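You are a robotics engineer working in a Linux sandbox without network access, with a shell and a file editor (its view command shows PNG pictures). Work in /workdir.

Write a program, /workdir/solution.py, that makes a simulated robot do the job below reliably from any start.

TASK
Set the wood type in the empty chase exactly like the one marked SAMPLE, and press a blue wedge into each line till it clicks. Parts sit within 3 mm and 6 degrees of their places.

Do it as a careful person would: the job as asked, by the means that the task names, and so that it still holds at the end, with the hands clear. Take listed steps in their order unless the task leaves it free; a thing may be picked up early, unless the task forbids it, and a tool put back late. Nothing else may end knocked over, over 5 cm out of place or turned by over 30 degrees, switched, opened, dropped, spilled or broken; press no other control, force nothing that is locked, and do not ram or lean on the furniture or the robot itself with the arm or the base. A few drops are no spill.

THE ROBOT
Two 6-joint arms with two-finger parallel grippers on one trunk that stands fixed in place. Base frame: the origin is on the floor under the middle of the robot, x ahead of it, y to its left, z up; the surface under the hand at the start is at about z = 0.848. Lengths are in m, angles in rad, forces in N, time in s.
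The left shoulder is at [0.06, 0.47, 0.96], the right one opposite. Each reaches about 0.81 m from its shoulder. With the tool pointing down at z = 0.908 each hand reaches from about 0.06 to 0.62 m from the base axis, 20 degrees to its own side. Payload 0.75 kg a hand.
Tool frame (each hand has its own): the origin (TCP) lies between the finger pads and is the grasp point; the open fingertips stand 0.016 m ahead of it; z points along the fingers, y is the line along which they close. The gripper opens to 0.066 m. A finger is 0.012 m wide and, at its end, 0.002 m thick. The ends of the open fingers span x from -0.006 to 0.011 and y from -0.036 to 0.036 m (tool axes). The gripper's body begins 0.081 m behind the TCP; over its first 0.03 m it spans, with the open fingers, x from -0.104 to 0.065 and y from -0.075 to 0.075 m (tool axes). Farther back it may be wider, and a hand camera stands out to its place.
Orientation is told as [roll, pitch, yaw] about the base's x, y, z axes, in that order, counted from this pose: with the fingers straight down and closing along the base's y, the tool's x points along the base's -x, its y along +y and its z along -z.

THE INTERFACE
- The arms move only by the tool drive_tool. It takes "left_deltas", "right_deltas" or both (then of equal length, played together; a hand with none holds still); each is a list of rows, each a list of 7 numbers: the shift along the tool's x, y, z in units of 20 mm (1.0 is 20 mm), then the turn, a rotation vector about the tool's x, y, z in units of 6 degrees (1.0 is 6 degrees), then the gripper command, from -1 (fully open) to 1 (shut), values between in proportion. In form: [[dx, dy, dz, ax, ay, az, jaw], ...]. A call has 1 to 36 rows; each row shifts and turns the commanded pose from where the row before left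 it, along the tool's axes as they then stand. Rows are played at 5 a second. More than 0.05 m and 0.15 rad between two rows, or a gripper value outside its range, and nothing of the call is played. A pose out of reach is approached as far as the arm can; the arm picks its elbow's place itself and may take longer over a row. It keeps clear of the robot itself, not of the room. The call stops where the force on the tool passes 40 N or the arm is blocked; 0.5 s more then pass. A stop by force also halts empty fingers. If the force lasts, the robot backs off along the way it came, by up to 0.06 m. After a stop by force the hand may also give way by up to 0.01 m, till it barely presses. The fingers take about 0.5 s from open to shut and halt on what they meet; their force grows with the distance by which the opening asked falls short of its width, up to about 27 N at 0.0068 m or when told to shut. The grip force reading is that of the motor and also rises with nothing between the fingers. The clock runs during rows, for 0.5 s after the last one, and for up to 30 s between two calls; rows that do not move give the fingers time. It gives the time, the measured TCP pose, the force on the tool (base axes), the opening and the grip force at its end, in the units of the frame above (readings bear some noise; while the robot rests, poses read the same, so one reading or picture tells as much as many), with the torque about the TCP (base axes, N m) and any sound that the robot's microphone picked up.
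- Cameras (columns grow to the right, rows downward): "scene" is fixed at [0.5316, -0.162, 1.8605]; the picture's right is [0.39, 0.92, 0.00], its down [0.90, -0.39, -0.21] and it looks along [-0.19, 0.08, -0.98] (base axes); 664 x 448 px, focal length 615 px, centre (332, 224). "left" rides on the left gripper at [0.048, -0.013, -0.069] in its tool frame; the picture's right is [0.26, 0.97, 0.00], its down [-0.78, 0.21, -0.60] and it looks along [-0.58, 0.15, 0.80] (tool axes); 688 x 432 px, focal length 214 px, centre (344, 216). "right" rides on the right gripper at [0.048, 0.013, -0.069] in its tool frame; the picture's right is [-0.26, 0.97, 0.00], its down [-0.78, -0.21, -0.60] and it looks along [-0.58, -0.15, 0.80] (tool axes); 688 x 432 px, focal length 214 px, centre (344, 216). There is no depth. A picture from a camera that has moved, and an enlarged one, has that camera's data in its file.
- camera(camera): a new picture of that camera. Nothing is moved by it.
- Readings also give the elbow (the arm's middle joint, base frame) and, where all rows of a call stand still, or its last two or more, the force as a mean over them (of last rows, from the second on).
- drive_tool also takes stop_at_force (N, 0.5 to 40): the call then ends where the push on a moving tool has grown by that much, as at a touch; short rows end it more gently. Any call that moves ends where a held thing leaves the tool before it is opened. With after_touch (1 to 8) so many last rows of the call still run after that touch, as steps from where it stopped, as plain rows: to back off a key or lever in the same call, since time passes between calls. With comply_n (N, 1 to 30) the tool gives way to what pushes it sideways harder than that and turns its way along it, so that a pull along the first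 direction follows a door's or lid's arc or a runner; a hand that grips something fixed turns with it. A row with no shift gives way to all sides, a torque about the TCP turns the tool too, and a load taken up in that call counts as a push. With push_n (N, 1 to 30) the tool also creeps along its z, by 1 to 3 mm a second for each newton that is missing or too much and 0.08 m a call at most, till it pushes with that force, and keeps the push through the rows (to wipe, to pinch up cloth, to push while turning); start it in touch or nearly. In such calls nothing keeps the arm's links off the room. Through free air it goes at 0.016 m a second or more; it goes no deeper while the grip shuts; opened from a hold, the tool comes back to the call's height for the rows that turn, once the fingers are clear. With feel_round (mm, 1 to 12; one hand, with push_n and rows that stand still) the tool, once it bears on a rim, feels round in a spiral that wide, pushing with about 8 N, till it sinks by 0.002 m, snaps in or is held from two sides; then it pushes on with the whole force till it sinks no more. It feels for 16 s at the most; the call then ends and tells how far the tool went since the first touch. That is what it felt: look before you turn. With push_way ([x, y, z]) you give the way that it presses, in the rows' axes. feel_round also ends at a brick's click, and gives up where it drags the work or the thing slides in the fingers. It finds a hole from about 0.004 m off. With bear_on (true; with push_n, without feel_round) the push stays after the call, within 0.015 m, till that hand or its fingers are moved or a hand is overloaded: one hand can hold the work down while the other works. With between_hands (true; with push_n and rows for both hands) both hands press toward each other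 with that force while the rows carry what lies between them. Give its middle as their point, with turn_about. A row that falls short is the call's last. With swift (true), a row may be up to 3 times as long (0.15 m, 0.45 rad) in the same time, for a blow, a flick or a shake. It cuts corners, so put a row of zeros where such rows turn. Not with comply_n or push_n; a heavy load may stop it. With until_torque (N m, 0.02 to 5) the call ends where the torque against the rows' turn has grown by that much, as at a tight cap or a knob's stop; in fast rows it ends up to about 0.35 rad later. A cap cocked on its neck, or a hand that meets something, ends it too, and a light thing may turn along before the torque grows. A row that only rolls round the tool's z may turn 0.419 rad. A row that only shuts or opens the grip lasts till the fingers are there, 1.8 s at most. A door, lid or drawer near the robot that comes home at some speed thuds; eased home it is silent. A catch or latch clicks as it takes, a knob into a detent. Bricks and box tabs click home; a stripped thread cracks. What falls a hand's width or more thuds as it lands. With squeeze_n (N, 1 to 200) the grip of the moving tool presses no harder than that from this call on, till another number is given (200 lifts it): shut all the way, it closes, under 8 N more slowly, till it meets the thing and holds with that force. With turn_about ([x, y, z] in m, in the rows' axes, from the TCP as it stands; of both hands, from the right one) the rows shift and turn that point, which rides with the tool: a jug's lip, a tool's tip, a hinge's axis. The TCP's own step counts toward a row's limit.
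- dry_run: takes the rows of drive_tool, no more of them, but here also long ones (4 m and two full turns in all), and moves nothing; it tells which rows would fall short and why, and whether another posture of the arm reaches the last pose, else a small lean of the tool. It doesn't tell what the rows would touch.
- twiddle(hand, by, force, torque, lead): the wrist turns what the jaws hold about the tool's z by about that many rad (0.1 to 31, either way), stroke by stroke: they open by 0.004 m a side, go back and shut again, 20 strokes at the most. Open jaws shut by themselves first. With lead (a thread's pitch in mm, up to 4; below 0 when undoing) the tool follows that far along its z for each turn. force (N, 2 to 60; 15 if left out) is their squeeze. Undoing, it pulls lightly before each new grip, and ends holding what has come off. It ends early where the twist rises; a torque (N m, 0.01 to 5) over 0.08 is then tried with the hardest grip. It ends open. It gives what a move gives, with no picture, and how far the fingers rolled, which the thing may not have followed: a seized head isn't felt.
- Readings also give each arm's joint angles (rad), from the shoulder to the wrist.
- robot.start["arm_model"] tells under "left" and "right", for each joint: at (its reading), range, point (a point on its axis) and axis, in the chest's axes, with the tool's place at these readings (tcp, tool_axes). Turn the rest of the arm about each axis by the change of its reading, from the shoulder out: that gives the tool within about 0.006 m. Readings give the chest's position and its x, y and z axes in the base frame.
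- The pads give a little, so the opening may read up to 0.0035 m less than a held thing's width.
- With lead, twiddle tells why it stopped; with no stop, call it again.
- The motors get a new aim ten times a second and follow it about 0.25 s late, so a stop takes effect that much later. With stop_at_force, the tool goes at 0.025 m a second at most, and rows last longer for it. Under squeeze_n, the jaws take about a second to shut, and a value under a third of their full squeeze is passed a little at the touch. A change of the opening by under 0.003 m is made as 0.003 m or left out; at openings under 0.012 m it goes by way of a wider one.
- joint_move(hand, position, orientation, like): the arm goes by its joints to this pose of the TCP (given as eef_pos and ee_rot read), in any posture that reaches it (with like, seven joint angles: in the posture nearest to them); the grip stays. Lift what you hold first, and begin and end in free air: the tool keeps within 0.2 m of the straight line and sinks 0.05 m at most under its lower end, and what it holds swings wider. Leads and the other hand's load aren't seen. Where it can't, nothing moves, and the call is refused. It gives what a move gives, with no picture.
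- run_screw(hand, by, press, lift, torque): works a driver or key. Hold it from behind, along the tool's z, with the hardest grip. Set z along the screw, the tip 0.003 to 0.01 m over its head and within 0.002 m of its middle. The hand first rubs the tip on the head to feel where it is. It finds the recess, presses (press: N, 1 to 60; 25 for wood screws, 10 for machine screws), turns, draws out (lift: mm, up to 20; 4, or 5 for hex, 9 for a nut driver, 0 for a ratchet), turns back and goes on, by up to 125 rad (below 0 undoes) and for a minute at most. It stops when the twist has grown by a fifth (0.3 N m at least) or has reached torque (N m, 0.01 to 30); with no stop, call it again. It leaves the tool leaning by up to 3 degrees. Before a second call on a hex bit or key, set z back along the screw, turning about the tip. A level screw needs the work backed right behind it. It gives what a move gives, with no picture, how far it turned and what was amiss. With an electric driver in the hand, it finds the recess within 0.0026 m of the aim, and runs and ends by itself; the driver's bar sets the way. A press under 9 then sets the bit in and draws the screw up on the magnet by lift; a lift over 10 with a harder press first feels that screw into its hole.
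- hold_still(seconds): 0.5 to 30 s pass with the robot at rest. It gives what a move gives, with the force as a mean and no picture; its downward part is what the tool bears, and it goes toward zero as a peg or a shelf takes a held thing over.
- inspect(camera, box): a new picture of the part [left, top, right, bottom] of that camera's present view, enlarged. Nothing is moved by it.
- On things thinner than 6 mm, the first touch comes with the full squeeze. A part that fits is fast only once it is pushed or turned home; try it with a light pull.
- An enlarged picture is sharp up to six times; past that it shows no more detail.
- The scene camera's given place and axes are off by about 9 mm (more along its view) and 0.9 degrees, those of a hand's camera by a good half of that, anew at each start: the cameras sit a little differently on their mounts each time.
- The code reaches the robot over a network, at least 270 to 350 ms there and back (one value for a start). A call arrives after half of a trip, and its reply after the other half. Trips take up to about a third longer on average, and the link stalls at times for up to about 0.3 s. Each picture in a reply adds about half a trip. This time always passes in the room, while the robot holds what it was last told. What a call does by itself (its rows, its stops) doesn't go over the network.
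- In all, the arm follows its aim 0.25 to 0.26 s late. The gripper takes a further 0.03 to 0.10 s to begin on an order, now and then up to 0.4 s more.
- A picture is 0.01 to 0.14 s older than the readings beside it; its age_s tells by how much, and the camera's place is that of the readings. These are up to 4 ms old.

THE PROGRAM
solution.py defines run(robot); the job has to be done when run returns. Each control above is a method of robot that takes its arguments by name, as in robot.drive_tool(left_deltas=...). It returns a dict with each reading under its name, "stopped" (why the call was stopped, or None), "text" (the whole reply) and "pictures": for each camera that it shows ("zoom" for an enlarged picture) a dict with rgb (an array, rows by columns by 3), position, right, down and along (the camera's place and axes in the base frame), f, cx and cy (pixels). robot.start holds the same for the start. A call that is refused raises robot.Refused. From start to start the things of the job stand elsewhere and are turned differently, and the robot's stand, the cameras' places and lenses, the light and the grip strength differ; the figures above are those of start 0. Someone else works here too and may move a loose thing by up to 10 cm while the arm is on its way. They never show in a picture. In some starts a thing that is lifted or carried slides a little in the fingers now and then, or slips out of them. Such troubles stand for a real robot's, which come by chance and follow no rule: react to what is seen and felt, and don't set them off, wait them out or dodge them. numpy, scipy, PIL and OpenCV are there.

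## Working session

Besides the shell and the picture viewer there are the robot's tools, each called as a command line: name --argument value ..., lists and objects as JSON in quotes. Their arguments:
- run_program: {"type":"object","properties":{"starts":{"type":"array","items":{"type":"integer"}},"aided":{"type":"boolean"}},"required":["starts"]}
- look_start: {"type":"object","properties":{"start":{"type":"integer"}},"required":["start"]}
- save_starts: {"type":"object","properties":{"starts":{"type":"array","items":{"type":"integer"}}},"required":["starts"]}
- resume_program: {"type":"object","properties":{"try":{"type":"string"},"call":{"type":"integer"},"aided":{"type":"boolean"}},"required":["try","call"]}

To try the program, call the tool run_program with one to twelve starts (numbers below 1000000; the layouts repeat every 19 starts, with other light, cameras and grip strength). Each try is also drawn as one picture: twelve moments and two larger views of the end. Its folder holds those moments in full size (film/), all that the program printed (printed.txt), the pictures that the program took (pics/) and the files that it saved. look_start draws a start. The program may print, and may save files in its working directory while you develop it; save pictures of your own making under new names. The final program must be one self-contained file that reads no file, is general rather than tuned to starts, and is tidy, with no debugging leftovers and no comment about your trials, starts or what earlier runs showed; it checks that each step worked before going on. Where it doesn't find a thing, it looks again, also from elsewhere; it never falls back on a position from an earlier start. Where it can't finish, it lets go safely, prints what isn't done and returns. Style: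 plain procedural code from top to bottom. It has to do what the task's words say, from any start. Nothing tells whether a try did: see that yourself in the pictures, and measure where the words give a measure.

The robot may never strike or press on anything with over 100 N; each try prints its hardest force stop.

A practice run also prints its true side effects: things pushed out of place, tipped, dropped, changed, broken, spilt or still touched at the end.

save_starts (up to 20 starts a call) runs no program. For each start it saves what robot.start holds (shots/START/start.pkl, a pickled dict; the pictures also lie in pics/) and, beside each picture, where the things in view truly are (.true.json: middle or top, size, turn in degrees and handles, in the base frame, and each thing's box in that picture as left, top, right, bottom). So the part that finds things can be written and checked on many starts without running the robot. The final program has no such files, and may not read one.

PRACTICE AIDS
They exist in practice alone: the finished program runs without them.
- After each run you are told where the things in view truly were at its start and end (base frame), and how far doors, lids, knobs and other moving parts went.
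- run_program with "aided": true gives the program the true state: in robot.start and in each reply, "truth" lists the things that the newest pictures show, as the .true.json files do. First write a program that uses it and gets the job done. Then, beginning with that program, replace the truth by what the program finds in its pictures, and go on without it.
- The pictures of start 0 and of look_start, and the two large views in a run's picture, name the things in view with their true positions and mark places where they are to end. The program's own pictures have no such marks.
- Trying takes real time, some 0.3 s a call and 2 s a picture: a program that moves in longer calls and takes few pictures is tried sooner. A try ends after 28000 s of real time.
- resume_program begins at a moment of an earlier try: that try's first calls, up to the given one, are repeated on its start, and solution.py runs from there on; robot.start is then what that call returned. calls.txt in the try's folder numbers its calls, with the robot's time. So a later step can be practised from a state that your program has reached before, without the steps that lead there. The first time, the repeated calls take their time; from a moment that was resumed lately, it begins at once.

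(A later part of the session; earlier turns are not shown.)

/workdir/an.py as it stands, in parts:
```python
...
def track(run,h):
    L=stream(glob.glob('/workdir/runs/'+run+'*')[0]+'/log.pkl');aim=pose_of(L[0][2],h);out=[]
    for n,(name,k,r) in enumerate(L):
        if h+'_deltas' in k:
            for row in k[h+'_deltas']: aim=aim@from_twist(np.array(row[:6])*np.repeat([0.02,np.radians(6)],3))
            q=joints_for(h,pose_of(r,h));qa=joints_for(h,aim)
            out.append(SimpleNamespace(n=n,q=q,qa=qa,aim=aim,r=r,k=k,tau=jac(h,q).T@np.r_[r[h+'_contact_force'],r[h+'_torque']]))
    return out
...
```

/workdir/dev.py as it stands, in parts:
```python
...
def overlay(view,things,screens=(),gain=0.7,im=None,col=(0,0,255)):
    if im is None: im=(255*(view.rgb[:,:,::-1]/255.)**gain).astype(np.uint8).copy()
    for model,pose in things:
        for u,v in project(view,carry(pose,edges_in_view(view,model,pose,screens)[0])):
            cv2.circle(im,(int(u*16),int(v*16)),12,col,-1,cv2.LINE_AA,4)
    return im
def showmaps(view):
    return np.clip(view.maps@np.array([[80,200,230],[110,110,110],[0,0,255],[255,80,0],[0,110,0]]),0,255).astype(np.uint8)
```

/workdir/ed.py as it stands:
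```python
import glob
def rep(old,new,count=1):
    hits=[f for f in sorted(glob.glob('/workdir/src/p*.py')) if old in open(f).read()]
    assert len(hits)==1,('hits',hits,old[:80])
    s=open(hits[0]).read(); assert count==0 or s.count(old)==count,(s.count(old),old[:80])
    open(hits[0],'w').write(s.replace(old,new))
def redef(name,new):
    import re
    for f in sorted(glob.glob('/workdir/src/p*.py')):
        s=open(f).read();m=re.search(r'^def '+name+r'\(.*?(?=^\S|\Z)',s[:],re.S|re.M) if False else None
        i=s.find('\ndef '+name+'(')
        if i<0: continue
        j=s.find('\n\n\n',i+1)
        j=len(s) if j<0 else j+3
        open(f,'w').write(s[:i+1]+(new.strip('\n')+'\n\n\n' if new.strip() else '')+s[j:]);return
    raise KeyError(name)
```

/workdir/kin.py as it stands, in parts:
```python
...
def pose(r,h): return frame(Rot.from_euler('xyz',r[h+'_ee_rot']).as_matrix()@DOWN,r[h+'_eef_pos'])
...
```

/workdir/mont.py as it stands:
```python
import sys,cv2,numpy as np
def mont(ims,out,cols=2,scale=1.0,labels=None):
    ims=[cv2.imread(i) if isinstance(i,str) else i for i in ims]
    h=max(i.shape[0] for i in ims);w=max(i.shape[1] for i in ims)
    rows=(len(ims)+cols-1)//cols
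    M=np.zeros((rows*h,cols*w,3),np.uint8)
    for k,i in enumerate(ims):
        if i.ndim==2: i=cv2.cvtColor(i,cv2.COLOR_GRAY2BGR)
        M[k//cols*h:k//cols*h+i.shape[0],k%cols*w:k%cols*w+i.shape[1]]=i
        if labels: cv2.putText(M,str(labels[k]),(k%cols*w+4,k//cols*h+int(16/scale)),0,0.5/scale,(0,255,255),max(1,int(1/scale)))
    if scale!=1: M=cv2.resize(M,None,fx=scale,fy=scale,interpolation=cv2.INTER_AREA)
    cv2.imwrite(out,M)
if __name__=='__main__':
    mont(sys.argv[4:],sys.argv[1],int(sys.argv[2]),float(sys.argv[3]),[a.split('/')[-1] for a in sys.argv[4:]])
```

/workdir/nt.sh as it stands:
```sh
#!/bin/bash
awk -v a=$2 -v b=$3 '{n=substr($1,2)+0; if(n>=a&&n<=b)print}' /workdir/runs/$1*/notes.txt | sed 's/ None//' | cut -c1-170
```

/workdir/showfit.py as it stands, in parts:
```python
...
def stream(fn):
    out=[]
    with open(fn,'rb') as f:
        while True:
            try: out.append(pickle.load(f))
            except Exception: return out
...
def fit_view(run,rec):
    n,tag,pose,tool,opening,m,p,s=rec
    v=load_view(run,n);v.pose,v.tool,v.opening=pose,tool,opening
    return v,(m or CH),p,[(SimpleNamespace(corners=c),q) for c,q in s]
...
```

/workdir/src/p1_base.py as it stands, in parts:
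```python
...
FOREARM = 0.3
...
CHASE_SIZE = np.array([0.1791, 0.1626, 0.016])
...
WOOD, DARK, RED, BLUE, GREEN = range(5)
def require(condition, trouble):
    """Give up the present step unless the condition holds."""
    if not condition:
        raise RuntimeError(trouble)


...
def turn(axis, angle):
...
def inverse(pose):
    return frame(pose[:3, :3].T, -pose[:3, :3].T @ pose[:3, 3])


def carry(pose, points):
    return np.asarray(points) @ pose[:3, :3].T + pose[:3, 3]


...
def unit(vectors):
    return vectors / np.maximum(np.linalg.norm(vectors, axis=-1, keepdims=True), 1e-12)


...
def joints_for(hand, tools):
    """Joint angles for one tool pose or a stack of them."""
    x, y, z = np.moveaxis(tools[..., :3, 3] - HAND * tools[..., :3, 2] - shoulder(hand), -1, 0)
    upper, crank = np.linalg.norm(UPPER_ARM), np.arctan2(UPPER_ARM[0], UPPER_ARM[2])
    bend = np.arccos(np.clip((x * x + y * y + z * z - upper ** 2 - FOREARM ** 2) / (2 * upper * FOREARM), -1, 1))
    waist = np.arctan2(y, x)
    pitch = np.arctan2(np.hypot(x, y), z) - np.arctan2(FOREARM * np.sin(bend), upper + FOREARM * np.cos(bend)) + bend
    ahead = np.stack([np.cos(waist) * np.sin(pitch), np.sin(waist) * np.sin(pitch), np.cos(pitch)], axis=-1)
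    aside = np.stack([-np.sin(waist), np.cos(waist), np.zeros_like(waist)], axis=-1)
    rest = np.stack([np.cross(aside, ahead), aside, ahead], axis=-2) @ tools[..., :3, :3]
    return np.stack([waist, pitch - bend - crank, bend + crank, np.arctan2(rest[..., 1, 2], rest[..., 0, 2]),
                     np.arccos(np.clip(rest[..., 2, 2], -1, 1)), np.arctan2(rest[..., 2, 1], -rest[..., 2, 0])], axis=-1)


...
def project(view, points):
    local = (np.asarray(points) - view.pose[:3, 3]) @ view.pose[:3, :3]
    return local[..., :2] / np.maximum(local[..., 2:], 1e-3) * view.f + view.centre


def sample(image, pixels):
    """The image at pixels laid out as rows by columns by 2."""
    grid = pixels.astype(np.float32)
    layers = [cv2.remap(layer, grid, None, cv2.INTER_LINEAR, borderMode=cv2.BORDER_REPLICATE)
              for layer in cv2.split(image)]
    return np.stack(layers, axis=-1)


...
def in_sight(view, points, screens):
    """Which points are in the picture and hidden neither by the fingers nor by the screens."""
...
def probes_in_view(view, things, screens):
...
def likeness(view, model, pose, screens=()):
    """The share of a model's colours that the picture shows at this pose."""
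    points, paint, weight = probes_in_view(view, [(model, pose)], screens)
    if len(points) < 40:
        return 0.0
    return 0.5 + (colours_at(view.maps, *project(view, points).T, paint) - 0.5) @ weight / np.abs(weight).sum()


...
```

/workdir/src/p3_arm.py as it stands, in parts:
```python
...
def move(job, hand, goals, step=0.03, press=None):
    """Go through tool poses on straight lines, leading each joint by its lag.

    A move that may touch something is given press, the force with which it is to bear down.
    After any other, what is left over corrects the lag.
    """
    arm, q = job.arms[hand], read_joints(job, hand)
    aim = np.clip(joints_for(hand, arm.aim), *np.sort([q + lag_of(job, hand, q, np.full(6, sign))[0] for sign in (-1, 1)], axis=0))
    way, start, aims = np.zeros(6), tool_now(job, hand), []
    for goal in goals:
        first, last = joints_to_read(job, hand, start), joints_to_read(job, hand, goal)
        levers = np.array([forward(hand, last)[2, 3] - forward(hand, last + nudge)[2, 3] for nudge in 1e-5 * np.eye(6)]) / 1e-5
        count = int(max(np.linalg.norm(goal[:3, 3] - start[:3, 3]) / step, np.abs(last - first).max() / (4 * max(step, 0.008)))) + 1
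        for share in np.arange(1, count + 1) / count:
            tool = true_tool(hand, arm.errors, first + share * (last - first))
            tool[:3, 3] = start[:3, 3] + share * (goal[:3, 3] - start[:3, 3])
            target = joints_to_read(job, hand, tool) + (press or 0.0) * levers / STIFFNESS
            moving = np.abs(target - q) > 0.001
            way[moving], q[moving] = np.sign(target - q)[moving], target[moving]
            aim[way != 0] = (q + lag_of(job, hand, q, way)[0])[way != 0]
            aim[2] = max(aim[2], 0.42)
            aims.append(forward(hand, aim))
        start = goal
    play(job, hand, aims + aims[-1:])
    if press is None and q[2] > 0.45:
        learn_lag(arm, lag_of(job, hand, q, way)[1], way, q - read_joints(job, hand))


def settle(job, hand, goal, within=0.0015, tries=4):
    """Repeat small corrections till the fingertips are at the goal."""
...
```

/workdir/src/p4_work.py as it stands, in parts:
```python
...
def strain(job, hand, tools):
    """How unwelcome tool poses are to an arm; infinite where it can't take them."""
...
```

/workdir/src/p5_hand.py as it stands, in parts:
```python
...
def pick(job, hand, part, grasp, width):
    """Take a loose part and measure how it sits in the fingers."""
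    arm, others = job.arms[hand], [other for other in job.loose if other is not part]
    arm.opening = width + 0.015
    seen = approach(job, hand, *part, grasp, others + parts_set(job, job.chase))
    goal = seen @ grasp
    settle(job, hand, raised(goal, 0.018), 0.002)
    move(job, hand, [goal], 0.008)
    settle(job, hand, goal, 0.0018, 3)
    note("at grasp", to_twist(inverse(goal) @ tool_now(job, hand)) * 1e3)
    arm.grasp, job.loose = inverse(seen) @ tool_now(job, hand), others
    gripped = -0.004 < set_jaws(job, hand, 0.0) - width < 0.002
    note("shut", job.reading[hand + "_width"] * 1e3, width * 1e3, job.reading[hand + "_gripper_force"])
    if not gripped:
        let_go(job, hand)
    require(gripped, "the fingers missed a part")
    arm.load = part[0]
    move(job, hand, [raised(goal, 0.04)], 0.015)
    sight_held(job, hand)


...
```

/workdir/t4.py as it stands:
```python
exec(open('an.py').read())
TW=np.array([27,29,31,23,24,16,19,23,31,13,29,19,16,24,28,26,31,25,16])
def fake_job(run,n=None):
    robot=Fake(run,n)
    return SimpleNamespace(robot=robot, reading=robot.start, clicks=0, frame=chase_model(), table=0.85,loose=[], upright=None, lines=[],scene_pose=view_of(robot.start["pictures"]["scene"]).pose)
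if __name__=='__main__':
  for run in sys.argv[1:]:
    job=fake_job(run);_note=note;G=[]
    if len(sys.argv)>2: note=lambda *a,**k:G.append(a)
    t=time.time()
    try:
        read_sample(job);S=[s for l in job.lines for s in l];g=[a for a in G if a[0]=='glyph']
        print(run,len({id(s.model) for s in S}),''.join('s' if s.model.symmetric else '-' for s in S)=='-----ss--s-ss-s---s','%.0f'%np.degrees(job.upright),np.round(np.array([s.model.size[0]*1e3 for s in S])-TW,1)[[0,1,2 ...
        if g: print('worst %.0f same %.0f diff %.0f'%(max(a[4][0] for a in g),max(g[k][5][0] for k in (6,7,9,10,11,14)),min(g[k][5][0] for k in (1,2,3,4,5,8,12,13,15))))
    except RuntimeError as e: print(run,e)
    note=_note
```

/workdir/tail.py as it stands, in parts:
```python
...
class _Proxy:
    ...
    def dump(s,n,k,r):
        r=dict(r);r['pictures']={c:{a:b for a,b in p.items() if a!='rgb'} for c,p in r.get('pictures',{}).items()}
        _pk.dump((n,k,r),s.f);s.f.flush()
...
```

View /workdir/v/f.png

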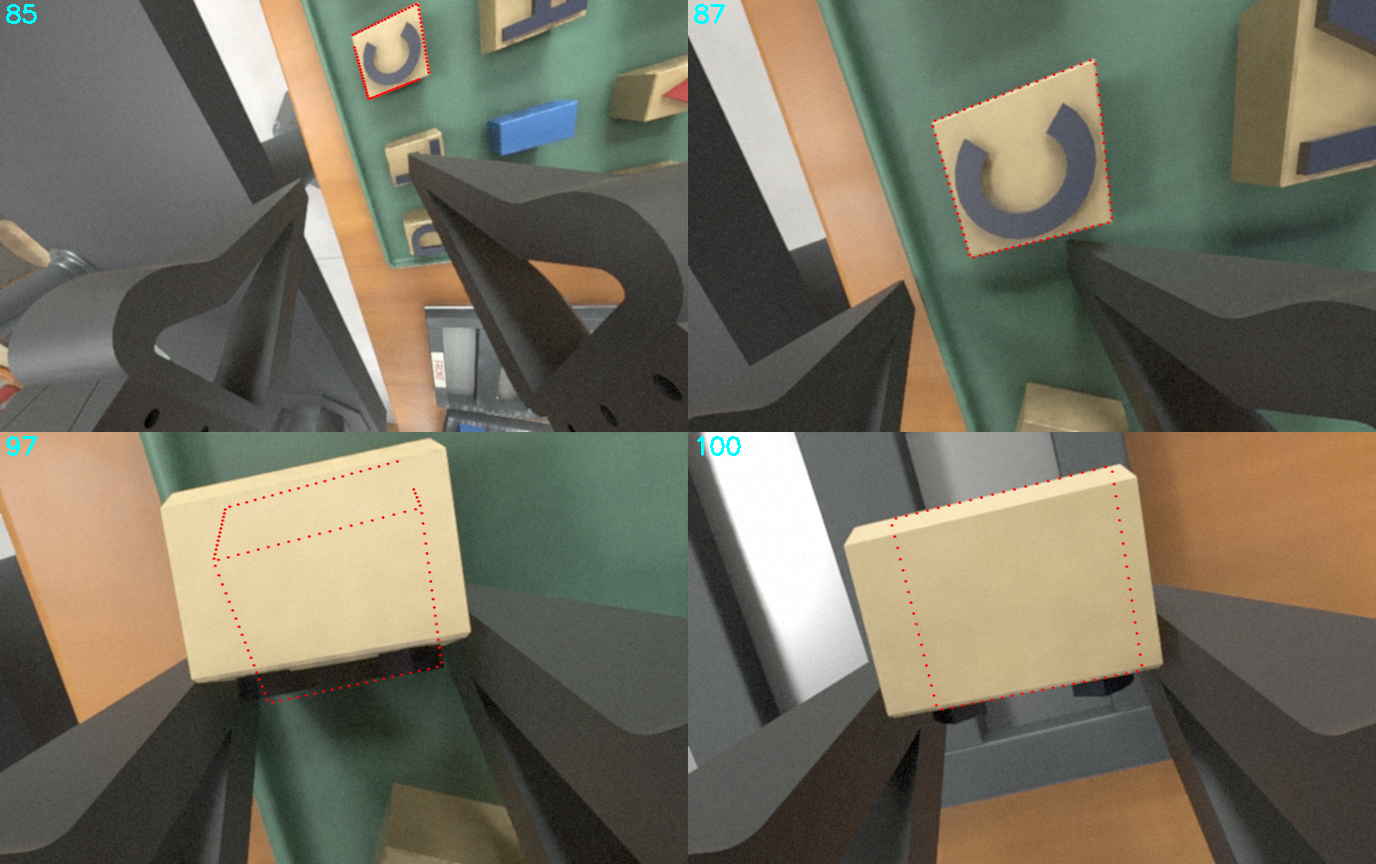

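```bash
cd /workdir && python3 - <<'E'
from ed import *
rep('''    """Joint angles for one tool pose or a stack of them."""''','''    """Joint angles for one tool pose or a stack of them. Beyond its reach the arm points toward the pose."""''')
rep("/ (2 * upper * FOREARM), -1, 1))","/ (2 * upper * FOREARM), -1, 0.972))")
rep("            aim[2] = max(aim[2], 0.42)\n","")
rep("    if press is None and q[2] > 0.45:\n","    if press is None:\n")
rep("""    goal = seen @ grasp
    settle(""","""    goal = seen @ grasp
    require(np.isfinite(strain(job, hand, goal)), "a part is out of this hand's reach")
    settle(""")
E
./nt.sh 013_start8 0 75 | grep -v glyph; ./nt.sh 013_start8 205 225; cat dev.py | head -40; cat t7.py
```

```text
#6 mount left [4.2 1.2 -9.2 -5.1 0.2 6.2] 1.00
#13 mount right [-3.5 -3.3 -8.1 0.7 -0.1 2.3] 1.00
#42 chase [469.0 -200.7 852.4] -94.36 1.00
#44 identify 29.08 [397.0 65.4 856.5] -82.89 [93.7 66.5]
#45 identify 23.49 [452.8 72.4 856.5] -83.20 [90.3 60.4]
#46 identify 16.00 [403.7 11.9 856.4] 96.86 [98.3 -79.8]
#47 identify 19.16 [459.4 19.0 856.4] -82.80 [95.8 19.7]
#48 identify 25.08 [446.0 125.4 856.4] -82.90 [92.8 83.6]
#49 identify 19.16 [390.3 118.6 856.4] -82.74 [95.5 28.7]
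#50 identify 27.22 [508.2 79.1 856.4] -82.90 [93.1 75.1]
#51 identify 31.12 [501.5 132.3 856.5] -82.72 [93.8 62.2]
#52 identify 23.49 [348.0 5.3 856.5] -82.92 [94.7 51.6]
#53 identify 31.12 [334.9 111.8 856.5] -82.73 [94.1 61.3]
#54 identify 16.00 [515.0 25.7 856.4] 96.66 [98.0 -74.9]
#55 identify 24.47 [383.6 171.8 856.5] -81.62 [89.4 70.4]
#56 identify 24.47 [466.1 -34.2 856.4] -82.93 [95.4 64.8]
#57 identify 29.08 [439.4 178.4 856.4] -82.66 [88.7 71.1]
#58 identify 13.46 [410.3 -41.1 856.4] -83.17 [93.6 11.4]
#59 identify 31.12 [494.7 185.4 856.4] -82.88 [91.4 61.9]
#60 identify 26.70 [354.5 -47.9 856.4] -82.98 [90.9 65.1]
#61 identify 26.70 [521.7 -28.1 856.5] 97.14 [92.3 91.8]
#62 identify 16.00 [328.5 164.4 856.4] -82.94 [91.5 -66.6]
#63 identify 13.46 [602.6 -4.8 852.5] -83.14 [57.8 47.0]
#65 identify 16.00 [635.3 -224.2 852.4] -110.26 [50.8 -1.9]
#66 identify 16.00 [660.4 -294.8 852.5] 124.68 [53.1 15.9]
#67 identify 16.00 [762.3 -342.5 852.5] 7.36 [72.3 0.2]
#71 identify 16.00 [674.7 -423.0 852.4] 7.31 [63.8 23.0]
#72 identify 16.00 [674.7 -422.9 852.4] -172.70 [63.0 13.2]
#73 identify 16.00 [675.9 -432.0 852.4] 7.32 [62.3 22.8]
#74 identify 24.47 [658.2 -444.6 852.5] -173.02 [52.4 50.9]
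#75 identify 16.00 [765.8 -359.1 852.4] -172.59 [62.8 -6.4]
#205 identify 23.49 [659.0 -447.0 852.4] -95.54 [47.6 46.7]
#206 identify 16.00 [675.9 -432.0 852.4] -172.70 [62.3 22.3]
#207 identify 16.00 [762.3 -342.5 852.4] 7.41 [72.5 -1.1]
#208 identify 16.00 [760.5 -387.2 852.4] 7.20 [48.9 42.8]
#209 identify 16.00 [810.1 -348.9 852.4] -82.77 [50.0 -19.5]
#210 identify 16.00 [776.2 -439.4 852.4] -172.62 [68.8 -16.1]
#211 identify 16.00 [819.7 -422.1 852.4] -82.52 [50.3 -26.0]
#212 identify 16.00 [814.7 -377.5 852.4] -106.73 [56.3 -22.5]
#213 survey 17 missing 1
#213 STEP right 31.12 [334.9 111.8] [520.6 -208.9] cost 0.73 tilt 30.00 True
#215 sight right 31.12 blur 2.28 [-0.1 0.4 0.6 -8.5 2.6 -6.4] 0.97
#219 SETBACK the hand did not get to its place
#222 chase [469.1 -200.6 852.4] -94.36 1.00
#222 check [0.3 0.2 -0.0 0.0 0.0 -8.8] 27.22 0.97
#222 check [0.1 0.5 0.0 0.0 0.0 -4.2] 29.08 0.97
#224 identify 19.16 [597.3 24.5 852.4] -82.89 [45.1 41.5]
#225 identify 13.46 [602.6 -4.8 852.4] -83.08 [58.3 49.0]
import glob,pickle,json,time,sys
for f in sorted(glob.glob('/workdir/src/p*.py')): exec(compile(open(f).read(),f,'exec'))
from mont import mont
exec(open("/workdir/tail.py").read().split("class _Proxy")[0])
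np.set_printoptions(precision=2,suppress=True,linewidth=170)
def overlay(view,things,screens=(),gain=0.7,im=None,col=(0,0,255)):
    if im is None: im=(255*(view.rgb[:,:,::-1]/255.)**gain).astype(np.uint8).copy()
    for model,pose in things:
        for u,v in project(view,carry(pose,edges_in_view(view,model,pose,screens)[0])):
            cv2.circle(im,(int(u*16),int(v*16)),12,col,-1,cv2.LINE_AA,4)
    return im
def showmaps(view):
    return np.clip(view.maps@np.array([[80,200,230],[110,110,110],[0,0,255],[255,80,0],[0,110,0]]),0,255).astype(np.uint8)
exec(open('t4.py').read().split("if __name__=='__main__':\n  for")[0])
for run in sys.argv[1:]:
    job=fake_job(run);G=[];note=lambda *a,**k:G.append(a)
    job.arms={h:SimpleNamespace(errors=np.zeros(16),load=None) for h in SIDE};job.last_put=np.eye(4);job.setbacks=0
    read_sample(job);t=time.time();survey(job);t1=time.time();survey(job);t2=time.time()
    S=[s for l in job.lines for s in l];I=np.array([a[4] for a in G if a[0]=='identify'])
    print(run,'w %.1f'%np.abs(np.array([s.model.size[0]*1e3 for s in S])-TW).max(),[a[1:] for a in G if a[0]=='survey'],len(I),'min fit %.0f margin %.0f'%(I[:,0].min(),(I[:,0]-I[:,1]).min()),[_fmt(a) for a in G if a[0]=='DOUBT'],'%.0fs %.1fs'%(t1-t,t2-t1),end=' ')
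    print(sorted((round(a[4][0]),round(a[1])) for a in G if a[0]=='identify')[:5]);continue
    try:
      for slot in open_slots(job):
        while not slot.filled:
            part,(cost,hand,grasp,width,goal),final=plan_step(job,slot);n+=1;worst=max(worst,cost)
            job.loose=[p for p in job.loose if p is not part]
            if final: slot.filled=True
            else: job.loose.append((part[0],goal))
            assert n<70
        if slot.model.colour==BLUE: plan_press(job,slot)
    except RuntimeError as e: print(e,end=' ')
    print('steps',n,'worst %.1f'%worst)
```

```bash
cd /workdir && ./nt.sh 013_start8 0 45 | grep glyph; cat > /tmp/a.py <<'E'
exec(open('/workdir/an.py').read())
import zlib
def load_job(run,n=None):
    fs=sorted(glob.glob('/workdir/runs/%s/job*.z'%run),key=lambda f:int(f.split('job')[-1][:-2]))
    f=fs[0] if n is None else max((f for f in fs if int(f.split('job')[-1][:-2])<=n),key=lambda f:int(f.split('job')[-1][:-2]))
    return SimpleNamespace(**pickle.loads(zlib.decompress(open(f,'rb').read())))
E
cat /tmp/a.py | tail -5 >> an.py
cat > /tmp/a.py <<'E'
exec(open('/workdir/an.py').read())
run='/workdir/runs/013_start8';job=load_job('013_start8')
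recs={r[0]:r for r in stream(run+'/fits.pkl')}
v,m,p,s=fit_view(run,recs[61])
ims=[overlay(v,[(m,p)]),showmaps(v)]
for k in job.kinds:
    print('%.1f'%(k.size[0]*1e3),k.symmetric,[round(likeness(v,k,p@turn('z',q*np.pi/2)),3) for q in range(4)])
for k in job.kinds:
    if 26.5<k.size[0]*1e3<28.9 and abs(k.size[0]*1e3-27.22)>0.1:
        im=showmaps(v);pts,paint,w=probes_in_view(v,[(k,p)],[])
        for (a,b),c,ww in zip(project(v,pts),paint,w): cv2.circle(im,(int(a),int(b)),1,(0,0,255) if ww<0 else (255,255,255) if c else (0,0,0),-1)
        ims.append(im)
ims=[cv2.resize(i[124:324,232:432],None,fx=2.5,fy=2.5) for i in ims]
cv2.imwrite('v/f.png',np.vstack([np.hstack(ims[:2]),np.hstack(ims[2:4])]))
np.set_printoptions(precision=1,suppress=True,linewidth=170)
for t in track('013_start8','right'):
    if 213<=t.n<=219:
        print(t.n,'%.1f'%t.r['t'],len(t.k['right_deltas']),np.array(t.r['right_eef_pos'])*1e3,t.aim[:3,3]*1e3,t.q[2],t.r['right_contact_force'],t.r['right_width'],(t.qa-t.q)*1e3)
E
python3 /tmp/a.py
```

```text
#40 glyph 23 27.22 30.44 [6.5 22.5 28.0 33.2 36.1] []
#40 glyph 3 29.08 30.44 [8.8 10.4 31.5 33.1 38.5] [53.5]
#40 glyph 31 31.12 30.22 [5.7 6.8 7.7 31.1 34.2] [47.3 56.6]
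#40 glyph 35 23.49 29.80 [4.7 7.3 32.5 33.9 44.4] [31.6 43.6]
#40 glyph 47 24.47 30.64 [5.3 6.6 25.0 34.6 34.8] [41.1 49.1]
#40 glyph 11 19.16 30.57 [3.5 4.3 5.1 5.3 60.5] [146.1 151.1]
#40 glyph 35 23.49 29.80 [3.6 7.2 34.0 34.7 44.7] [0.0 31.6]
#40 glyph 31 31.12 30.22 [5.8 7.0 7.9 31.4 34.1] [0.0 47.3]
#40 glyph 39 13.46 30.33 [3.3 4.3 55.6 56.5 57.1] [56.4 63.3]
#40 glyph 3 29.08 30.44 [9.0 10.9 31.0 32.7 38.9] [0.0 31.6]
#40 glyph 11 19.16 30.57 [4.8 5.2 6.1 6.4 60.1] [0.0 146.1]
#40 glyph 47 24.47 30.64 [4.9 6.0 24.6 34.2 34.3] [0.0 41.1]
#40 glyph 59 28.58 30.41 [6.4 7.9 13.7 14.1 19.5] [31.4 45.9]
#40 glyph 55 26.70 30.11 [6.2 17.6 21.9 24.6 26.7] [16.2 37.7]
#40 glyph 31 31.12 30.22 [5.3 6.6 7.4 31.0 33.9] [0.0 47.3]
#40 glyph 15 25.08 30.63 [6.9 21.7 22.7 31.7 32.3] [21.3 47.2]
16.0 True [np.float64(0.398), np.float64(0.406), np.float64(0.398), np.float64(0.406)]
27.2 False [np.float64(0.891), np.float64(0.802), np.float64(0.911), np.float64(0.8)]
29.1 False [np.float64(0.752), np.float64(0.707), np.float64(0.749), np.float64(0.748)]
31.1 False [np.float64(0.69), np.float64(0.69), np.float64(0.687), np.float64(0.693)]
23.5 False [np.float64(0.707), np.float64(0.537), np.float64(0.728), np.float64(0.567)]
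24.5 False [np.float64(0.704), np.float64(0.528), np.float64(0.722), np.float64(0.563)]
19.2 True [np.float64(0.489), np.float64(0.41), np.float64(0.485), np.float64(0.408)]
13.5 True [np.float64(0.574), np.float64(0.59), np.float64(0.57), np.float64(0.592)]
28.6 True [np.float64(0.912), np.float64(0.892), np.float64(0.938), np.float64(0.892)]
26.7 False [np.float64(0.926), np.float64(0.782), np.float64(0.898), np.float64(0.795)]
25.1 False [np.float64(0.693), np.float64(0.557), np.float64(0.693), np.float64(0.559)]
214 295.2 17 [340.2 112.7 922. ] [341.4 110.7 915.2] 0.7488387989717892 [2.8, 4.9, 5.2] 0.0448 [-7.2  6.3 10.8 15.8 -3.4 -9.5]
216 297.5 3 [341.3 111.8 902.8] [342.1 110.4 898.8] 0.7725971865363996 [-9.2, -14.3, 0.6] 0.0448 [ -6.2  -1.3  18.7  18.2 -12.7 -14.6]
217 298.8 2 [341.1 112.1 901.9] [342.9 112.5 927.2] 0.779970290157516 [11.6, 20.7, -1.1] 0.0448 [ -4.6 -44.2  11.6  11.6  -6.3  -7.7]
218 300.1 2 [342.1 113.3 907.8] [344.7 114.  934. ] 0.7692913662754385 [11.4, 18.5, -1.6] 0.0448 [ -4.9 -41.2   3.2   8.4  -3.1  -3.6]
219 301.6 2 [341.9 109.9 898.8] [341.9 109.3 898.8] 0.7964525333329969 [4.4, 9.1, 4.1] 0.0448 [-3.8  3.6 -5.8 11.   9.7 -5.6]
```

View /workdir/v/f.png

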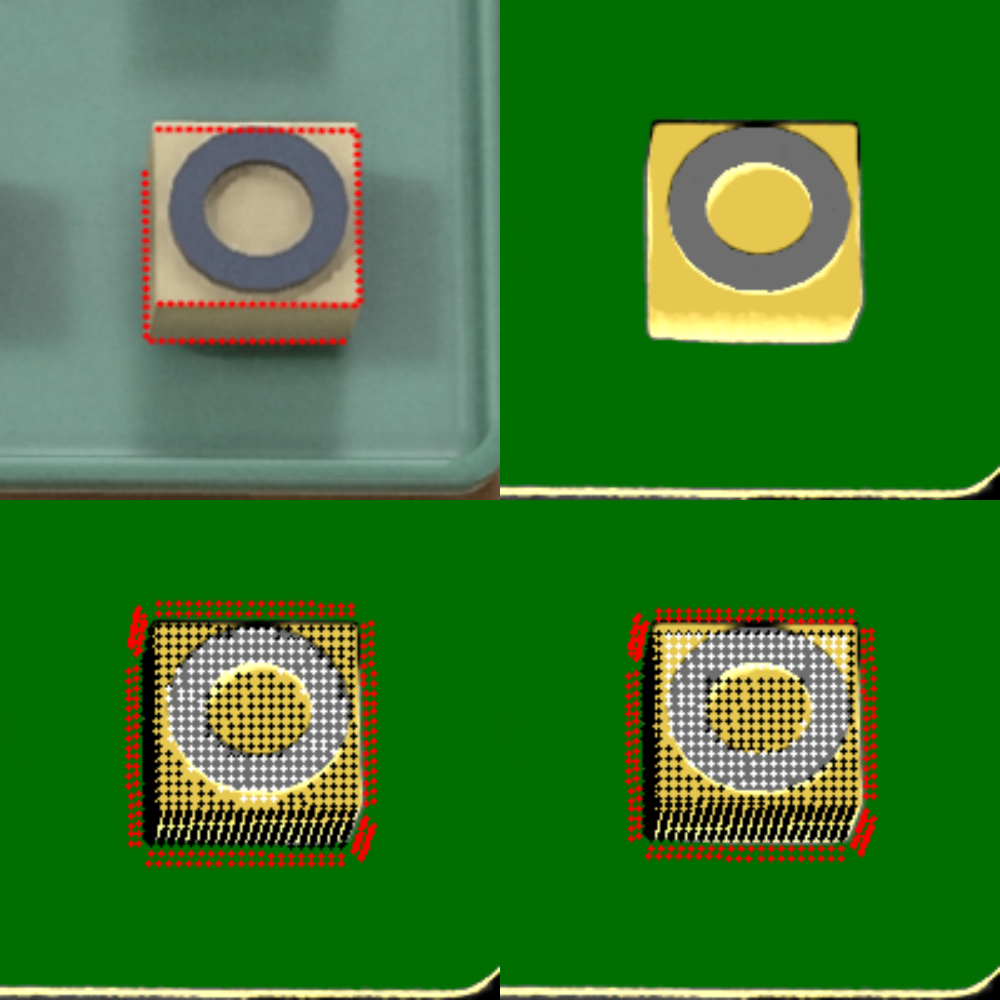

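```bash
cd /workdir && ./nt.sh 013_start1 0 1000 | grep -E "held|SETB" | tail -22; cat > /tmp/a.py <<'E'
exec(open('/workdir/an.py').read())
run='/workdir/runs/013_start1'
recs=[r for r in stream(run+'/fits.pkl') if r[1]=='held']
ims=[]
sc=[]
for r in recs:
    v,m,p,s=fit_view(run,r);sc.append(likeness(v,m,p))
for k in np.argsort(sc)[[0,2,4]]:
    v,m,p,s=fit_view(run,recs[k]);print(recs[k][0],sc[k])
    hsv=cv2.cvtColor(cv2.GaussianBlur(v.rgb.astype(np.float32)/255,(0,0),0.7),cv2.COLOR_RGB2HSV)
    ims.append(np.hstack([overlay(v,[(m,p)],gain=1),showmaps(v),cv2.applyColorMap(np.clip(hsv[...,0]*4,0,255).astype(np.uint8),cv2.COLORMAP_JET)]))
    pts,paint,w=probes_in_view(v,[(m,p)],[]);h=sample(hsv,project(v,pts)[None])[0]
    for c in (WOOD,DARK): print(c,np.percentile(h[(paint==c)&(w>0)],[10,50,90],axis=0).T if ((paint==c)&(w>0)).any() else '')
cv2.imwrite('v/f.png',cv2.resize(np.vstack(ims),None,fx=0.7,fy=0.7,interpolation=cv2.INTER_AREA))
E
python3 /tmp/a.py
```

```text
#122 held right 29.40 [-0.0 0.1 0.0 -0.6 -0.4 4.2] 0.76 0.76
#143 held right 31.40 [-1.6 0.1 0.9 0.4 2.9 0.6] 0.94 0.94
#147 held right 31.40 [-1.5 -0.3 3.8 -1.4 40.3 3.5] 0.82 0.82
#165 held right 23.92 [-2.4 -0.3 0.9 -2.0 43.3 6.2] 0.85 0.85
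#169 held right 23.92 [0.4 0.1 -0.9 -1.1 -3.0 6.4] 0.71 0.71
#169 SETBACK a part sits badly in the fingers
#175 held right 23.92 [-0.9 -0.2 4.0 -0.8 60.8 2.3] 0.86 0.86
#192 held right 23.92 [-3.2 -0.3 1.1 -1.3 48.2 3.5] 0.89 0.89
#196 held right 23.92 [-0.4 -0.3 -0.1 -1.5 24.2 3.3] 0.69 0.69
#196 SETBACK a part sits badly in the fingers
#202 held right 23.92 [0.4 0.1 -1.0 -0.8 -2.2 4.1] 0.88 0.88
#218 held right 23.92 [-3.1 -0.3 -0.1 -0.6 51.8 2.1] 0.87 0.87
#222 held right 23.92 [-0.0 0.1 -1.0 -0.2 22.0 3.2] 0.69 0.69
#222 SETBACK a part sits badly in the fingers
#228 held right 23.92 [-0.0 -0.2 0.0 -0.2 -0.1 3.2] 0.88 0.88
#244 held right 23.92 [-3.1 -0.3 -0.1 -0.6 47.9 1.5] 0.88 0.88
#248 held right 23.92 [-0.0 0.1 -1.0 -0.2 21.8 2.2] 0.67 0.67
#248 SETBACK a part sits badly in the fingers
#254 held right 23.92 [-0.1 -0.3 0.0 -0.3 0.1 2.2] 0.89 0.89
#270 held right 23.92 [-3.7 -0.3 1.1 -1.1 52.1 0.6] 0.88 0.88
#274 held right 23.92 [-0.1 0.1 -1.1 -0.5 -7.9 2.5] 0.66 0.66
#274 SETBACK a part sits badly in the fingers
248 0.7237900081006162
0 [[27.72 29.61 33.89]
 [ 0.32  0.47  0.49]
 [ 0.25  0.48  0.51]]
1 [[225.3  233.12 243.55]
 [  0.13   0.19   0.33]
 [  0.08   0.18   0.3 ]]
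169 0.7331287366218974
0 [[28.39 29.75 33.44]
 [ 0.3   0.44  0.46]
 [ 0.31  0.51  0.58]]
1 [[229.81 233.73 252.91]
 [  0.13   0.17   0.3 ]
 [  0.1    0.21   0.36]]
222 0.7406478501133468
0 [[27.77 29.58 34.08]
 [ 0.31  0.46  0.48]
 [ 0.29  0.54  0.58]]
1 [[224.43 232.37 242.6 ]
 [  0.12   0.18   0.31]
 [  0.1    0.2    0.34]]
```

View /workdir/v/f.png

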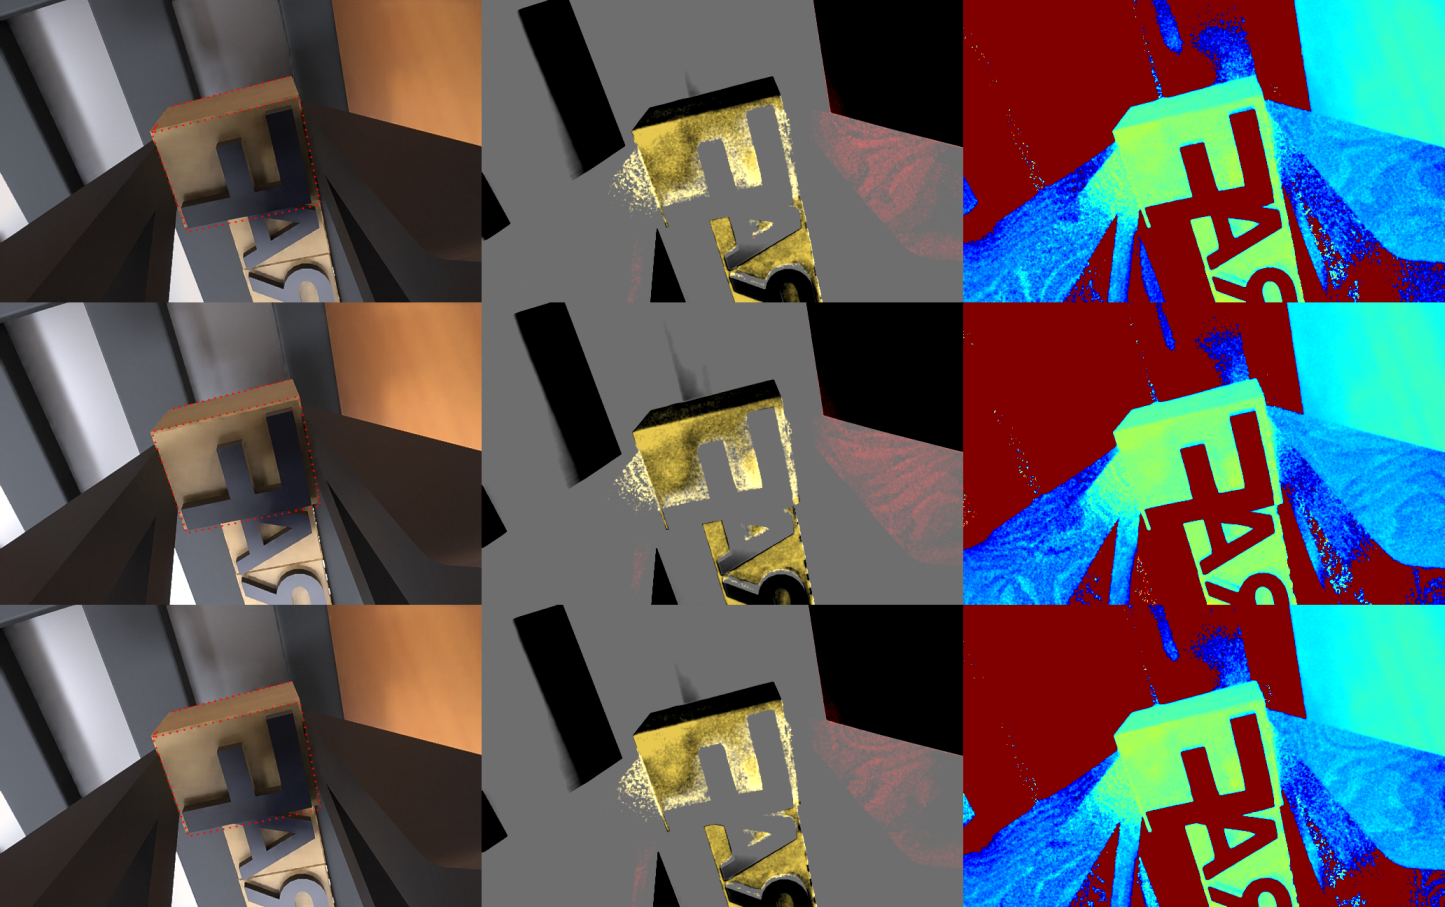

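```bash
cd /workdir && ls runs | tr '\n' ' '; cat > /tmp/a.py <<'E'
exec(open('/workdir/an.py').read())
D={}
for run in sorted(glob.glob('/workdir/runs/013*'))+sorted(glob.glob('/workdir/runs/011*')):
    name=run.split('/')[-1]
    try: job=load_job(name,100)
    except Exception as e: print(name,e);continue
    L=stream(run+'/log.pkl');recs=stream(run+'/fits.pkl')
    for r in recs[::2]:
        v,m,p,s=fit_view(run,r);cam=L[r[0]][1]['camera']
        hsv=cv2.cvtColor(cv2.GaussianBlur(v.rgb.astype(np.float32)/255,(0,0),0.7),cv2.COLOR_RGB2HSV)
        d=D.setdefault((name,cam),dict(top=[],side=[],table=[]))
        if m.colour==WOOD and likeness(v,m,p)>0.7:
            eye=carry(inverse(p),v.pose[:3,3]);k=(np.sum(unit(eye-m.skin[:,0])*m.skin[:,1],axis=1)>0.2)&(m.paint==WOOD)
            P=carry(p,m.skin[k,0]);ok=in_sight(v,P,s)
            if ok.any():
                h=sample(hsv,project(v,P[ok])[None])[0];top=m.skin[k,1,2][ok]>0.5;w=(h[:,0]>12)&(h[:,0]<70)
                d['top'].append(h[top&w]);d['side'].append(h[~top&w])
        g=np.stack(np.meshgrid(np.arange(0.25,0.62,0.004),np.arange(-0.3,0.3,0.004),[job.table]),-1).reshape(-1,3)
        far=np.min(np.linalg.norm(g[:,None,:2]-job.floor[::3,:2],axis=2),axis=1)>0.06
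        for c in (job.chase,job.sample): far&=~np.all(np.abs(carry(inverse(c),g)[:,:2])<CHASE_SIZE[:2]/2+0.015,axis=1)
        g=g[far];g=g[in_sight(v,g,list(s)+[(m,p)])]
        if len(g):
            h=sample(hsv,project(v,g)[None])[0];d['table'].append(h[(h[:,0]>8)&(h[:,0]<60)&(h[:,1]>0.2)][::5])
pickle.dump(D,open('/tmp/D.pkl','wb'))
ims=[]
for key,d in D.items():
    im=np.zeros((240,280,3))
    for c,n in enumerate(('top','side','table')):
        h=np.vstack(d[n]+[np.zeros((1,3))]);H=np.histogram2d(h[:,1],h[:,0],(240,280),((0.15,0.85),(12,52)))[0];H=cv2.GaussianBlur(H,(0,0),1.5);im[...,c]=(H/H.max())**0.35*255
    im=im.astype(np.uint8)
    for x in (20,30,40): cv2.line(im,((x-12)*7,0),((x-12)*7,240),(70,70,70))
    for y in (.3,.5,.7): cv2.line(im,(0,int((y-.15)/.7*240)),(280,int((y-.15)/.7*240)),(70,70,70))
    cv2.putText(im,key[0][4:]+' '+key[1],(2,235),0,0.5,(255,255,255));ims.append(im)
while len(ims)%5: ims.append(ims[0]*0)
cv2.imwrite('v/f.png',np.vstack([np.hstack(ims[i:i+5]) for i in range(0,len(ims),5)]))
E
python3 /tmp/a.py 2>&1 | tail
```

```text
002_start1 003_start0 004_start0 005_start0 005_start10 005_start4 006_start0 007_start0 008_start0 008_start10 008_start4 009_start0 009_start10 009_start4 010_start1 010_start2 010_start3 010_start4 010_start5 010_start6 011_start2 012_start11 012_start12 012_start13 012_start14 012_start15 012_start16 012_start17 012_start7 012_start8 012_start9 013_start1 013_start2 013_start3 013_start7 013_start8 013_start9 /tmp/a.py:29: RuntimeWarning: invalid value encountered in divide
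  h=np.vstack(d[n]+[np.zeros((1,3))]);H=np.histogram2d(h[:,1],h[:,0],(240,280),((0.15,0.85),(12,52)))[0];H=cv2.GaussianBlur(H,(0,0),1.5);im[...,c]=(H/H.max())**0.35*255
/tmp/a.py:30: RuntimeWarning: invalid value encountered in cast
  im=im.astype(np.uint8)
011_start2 max() iterable argument is empty
```

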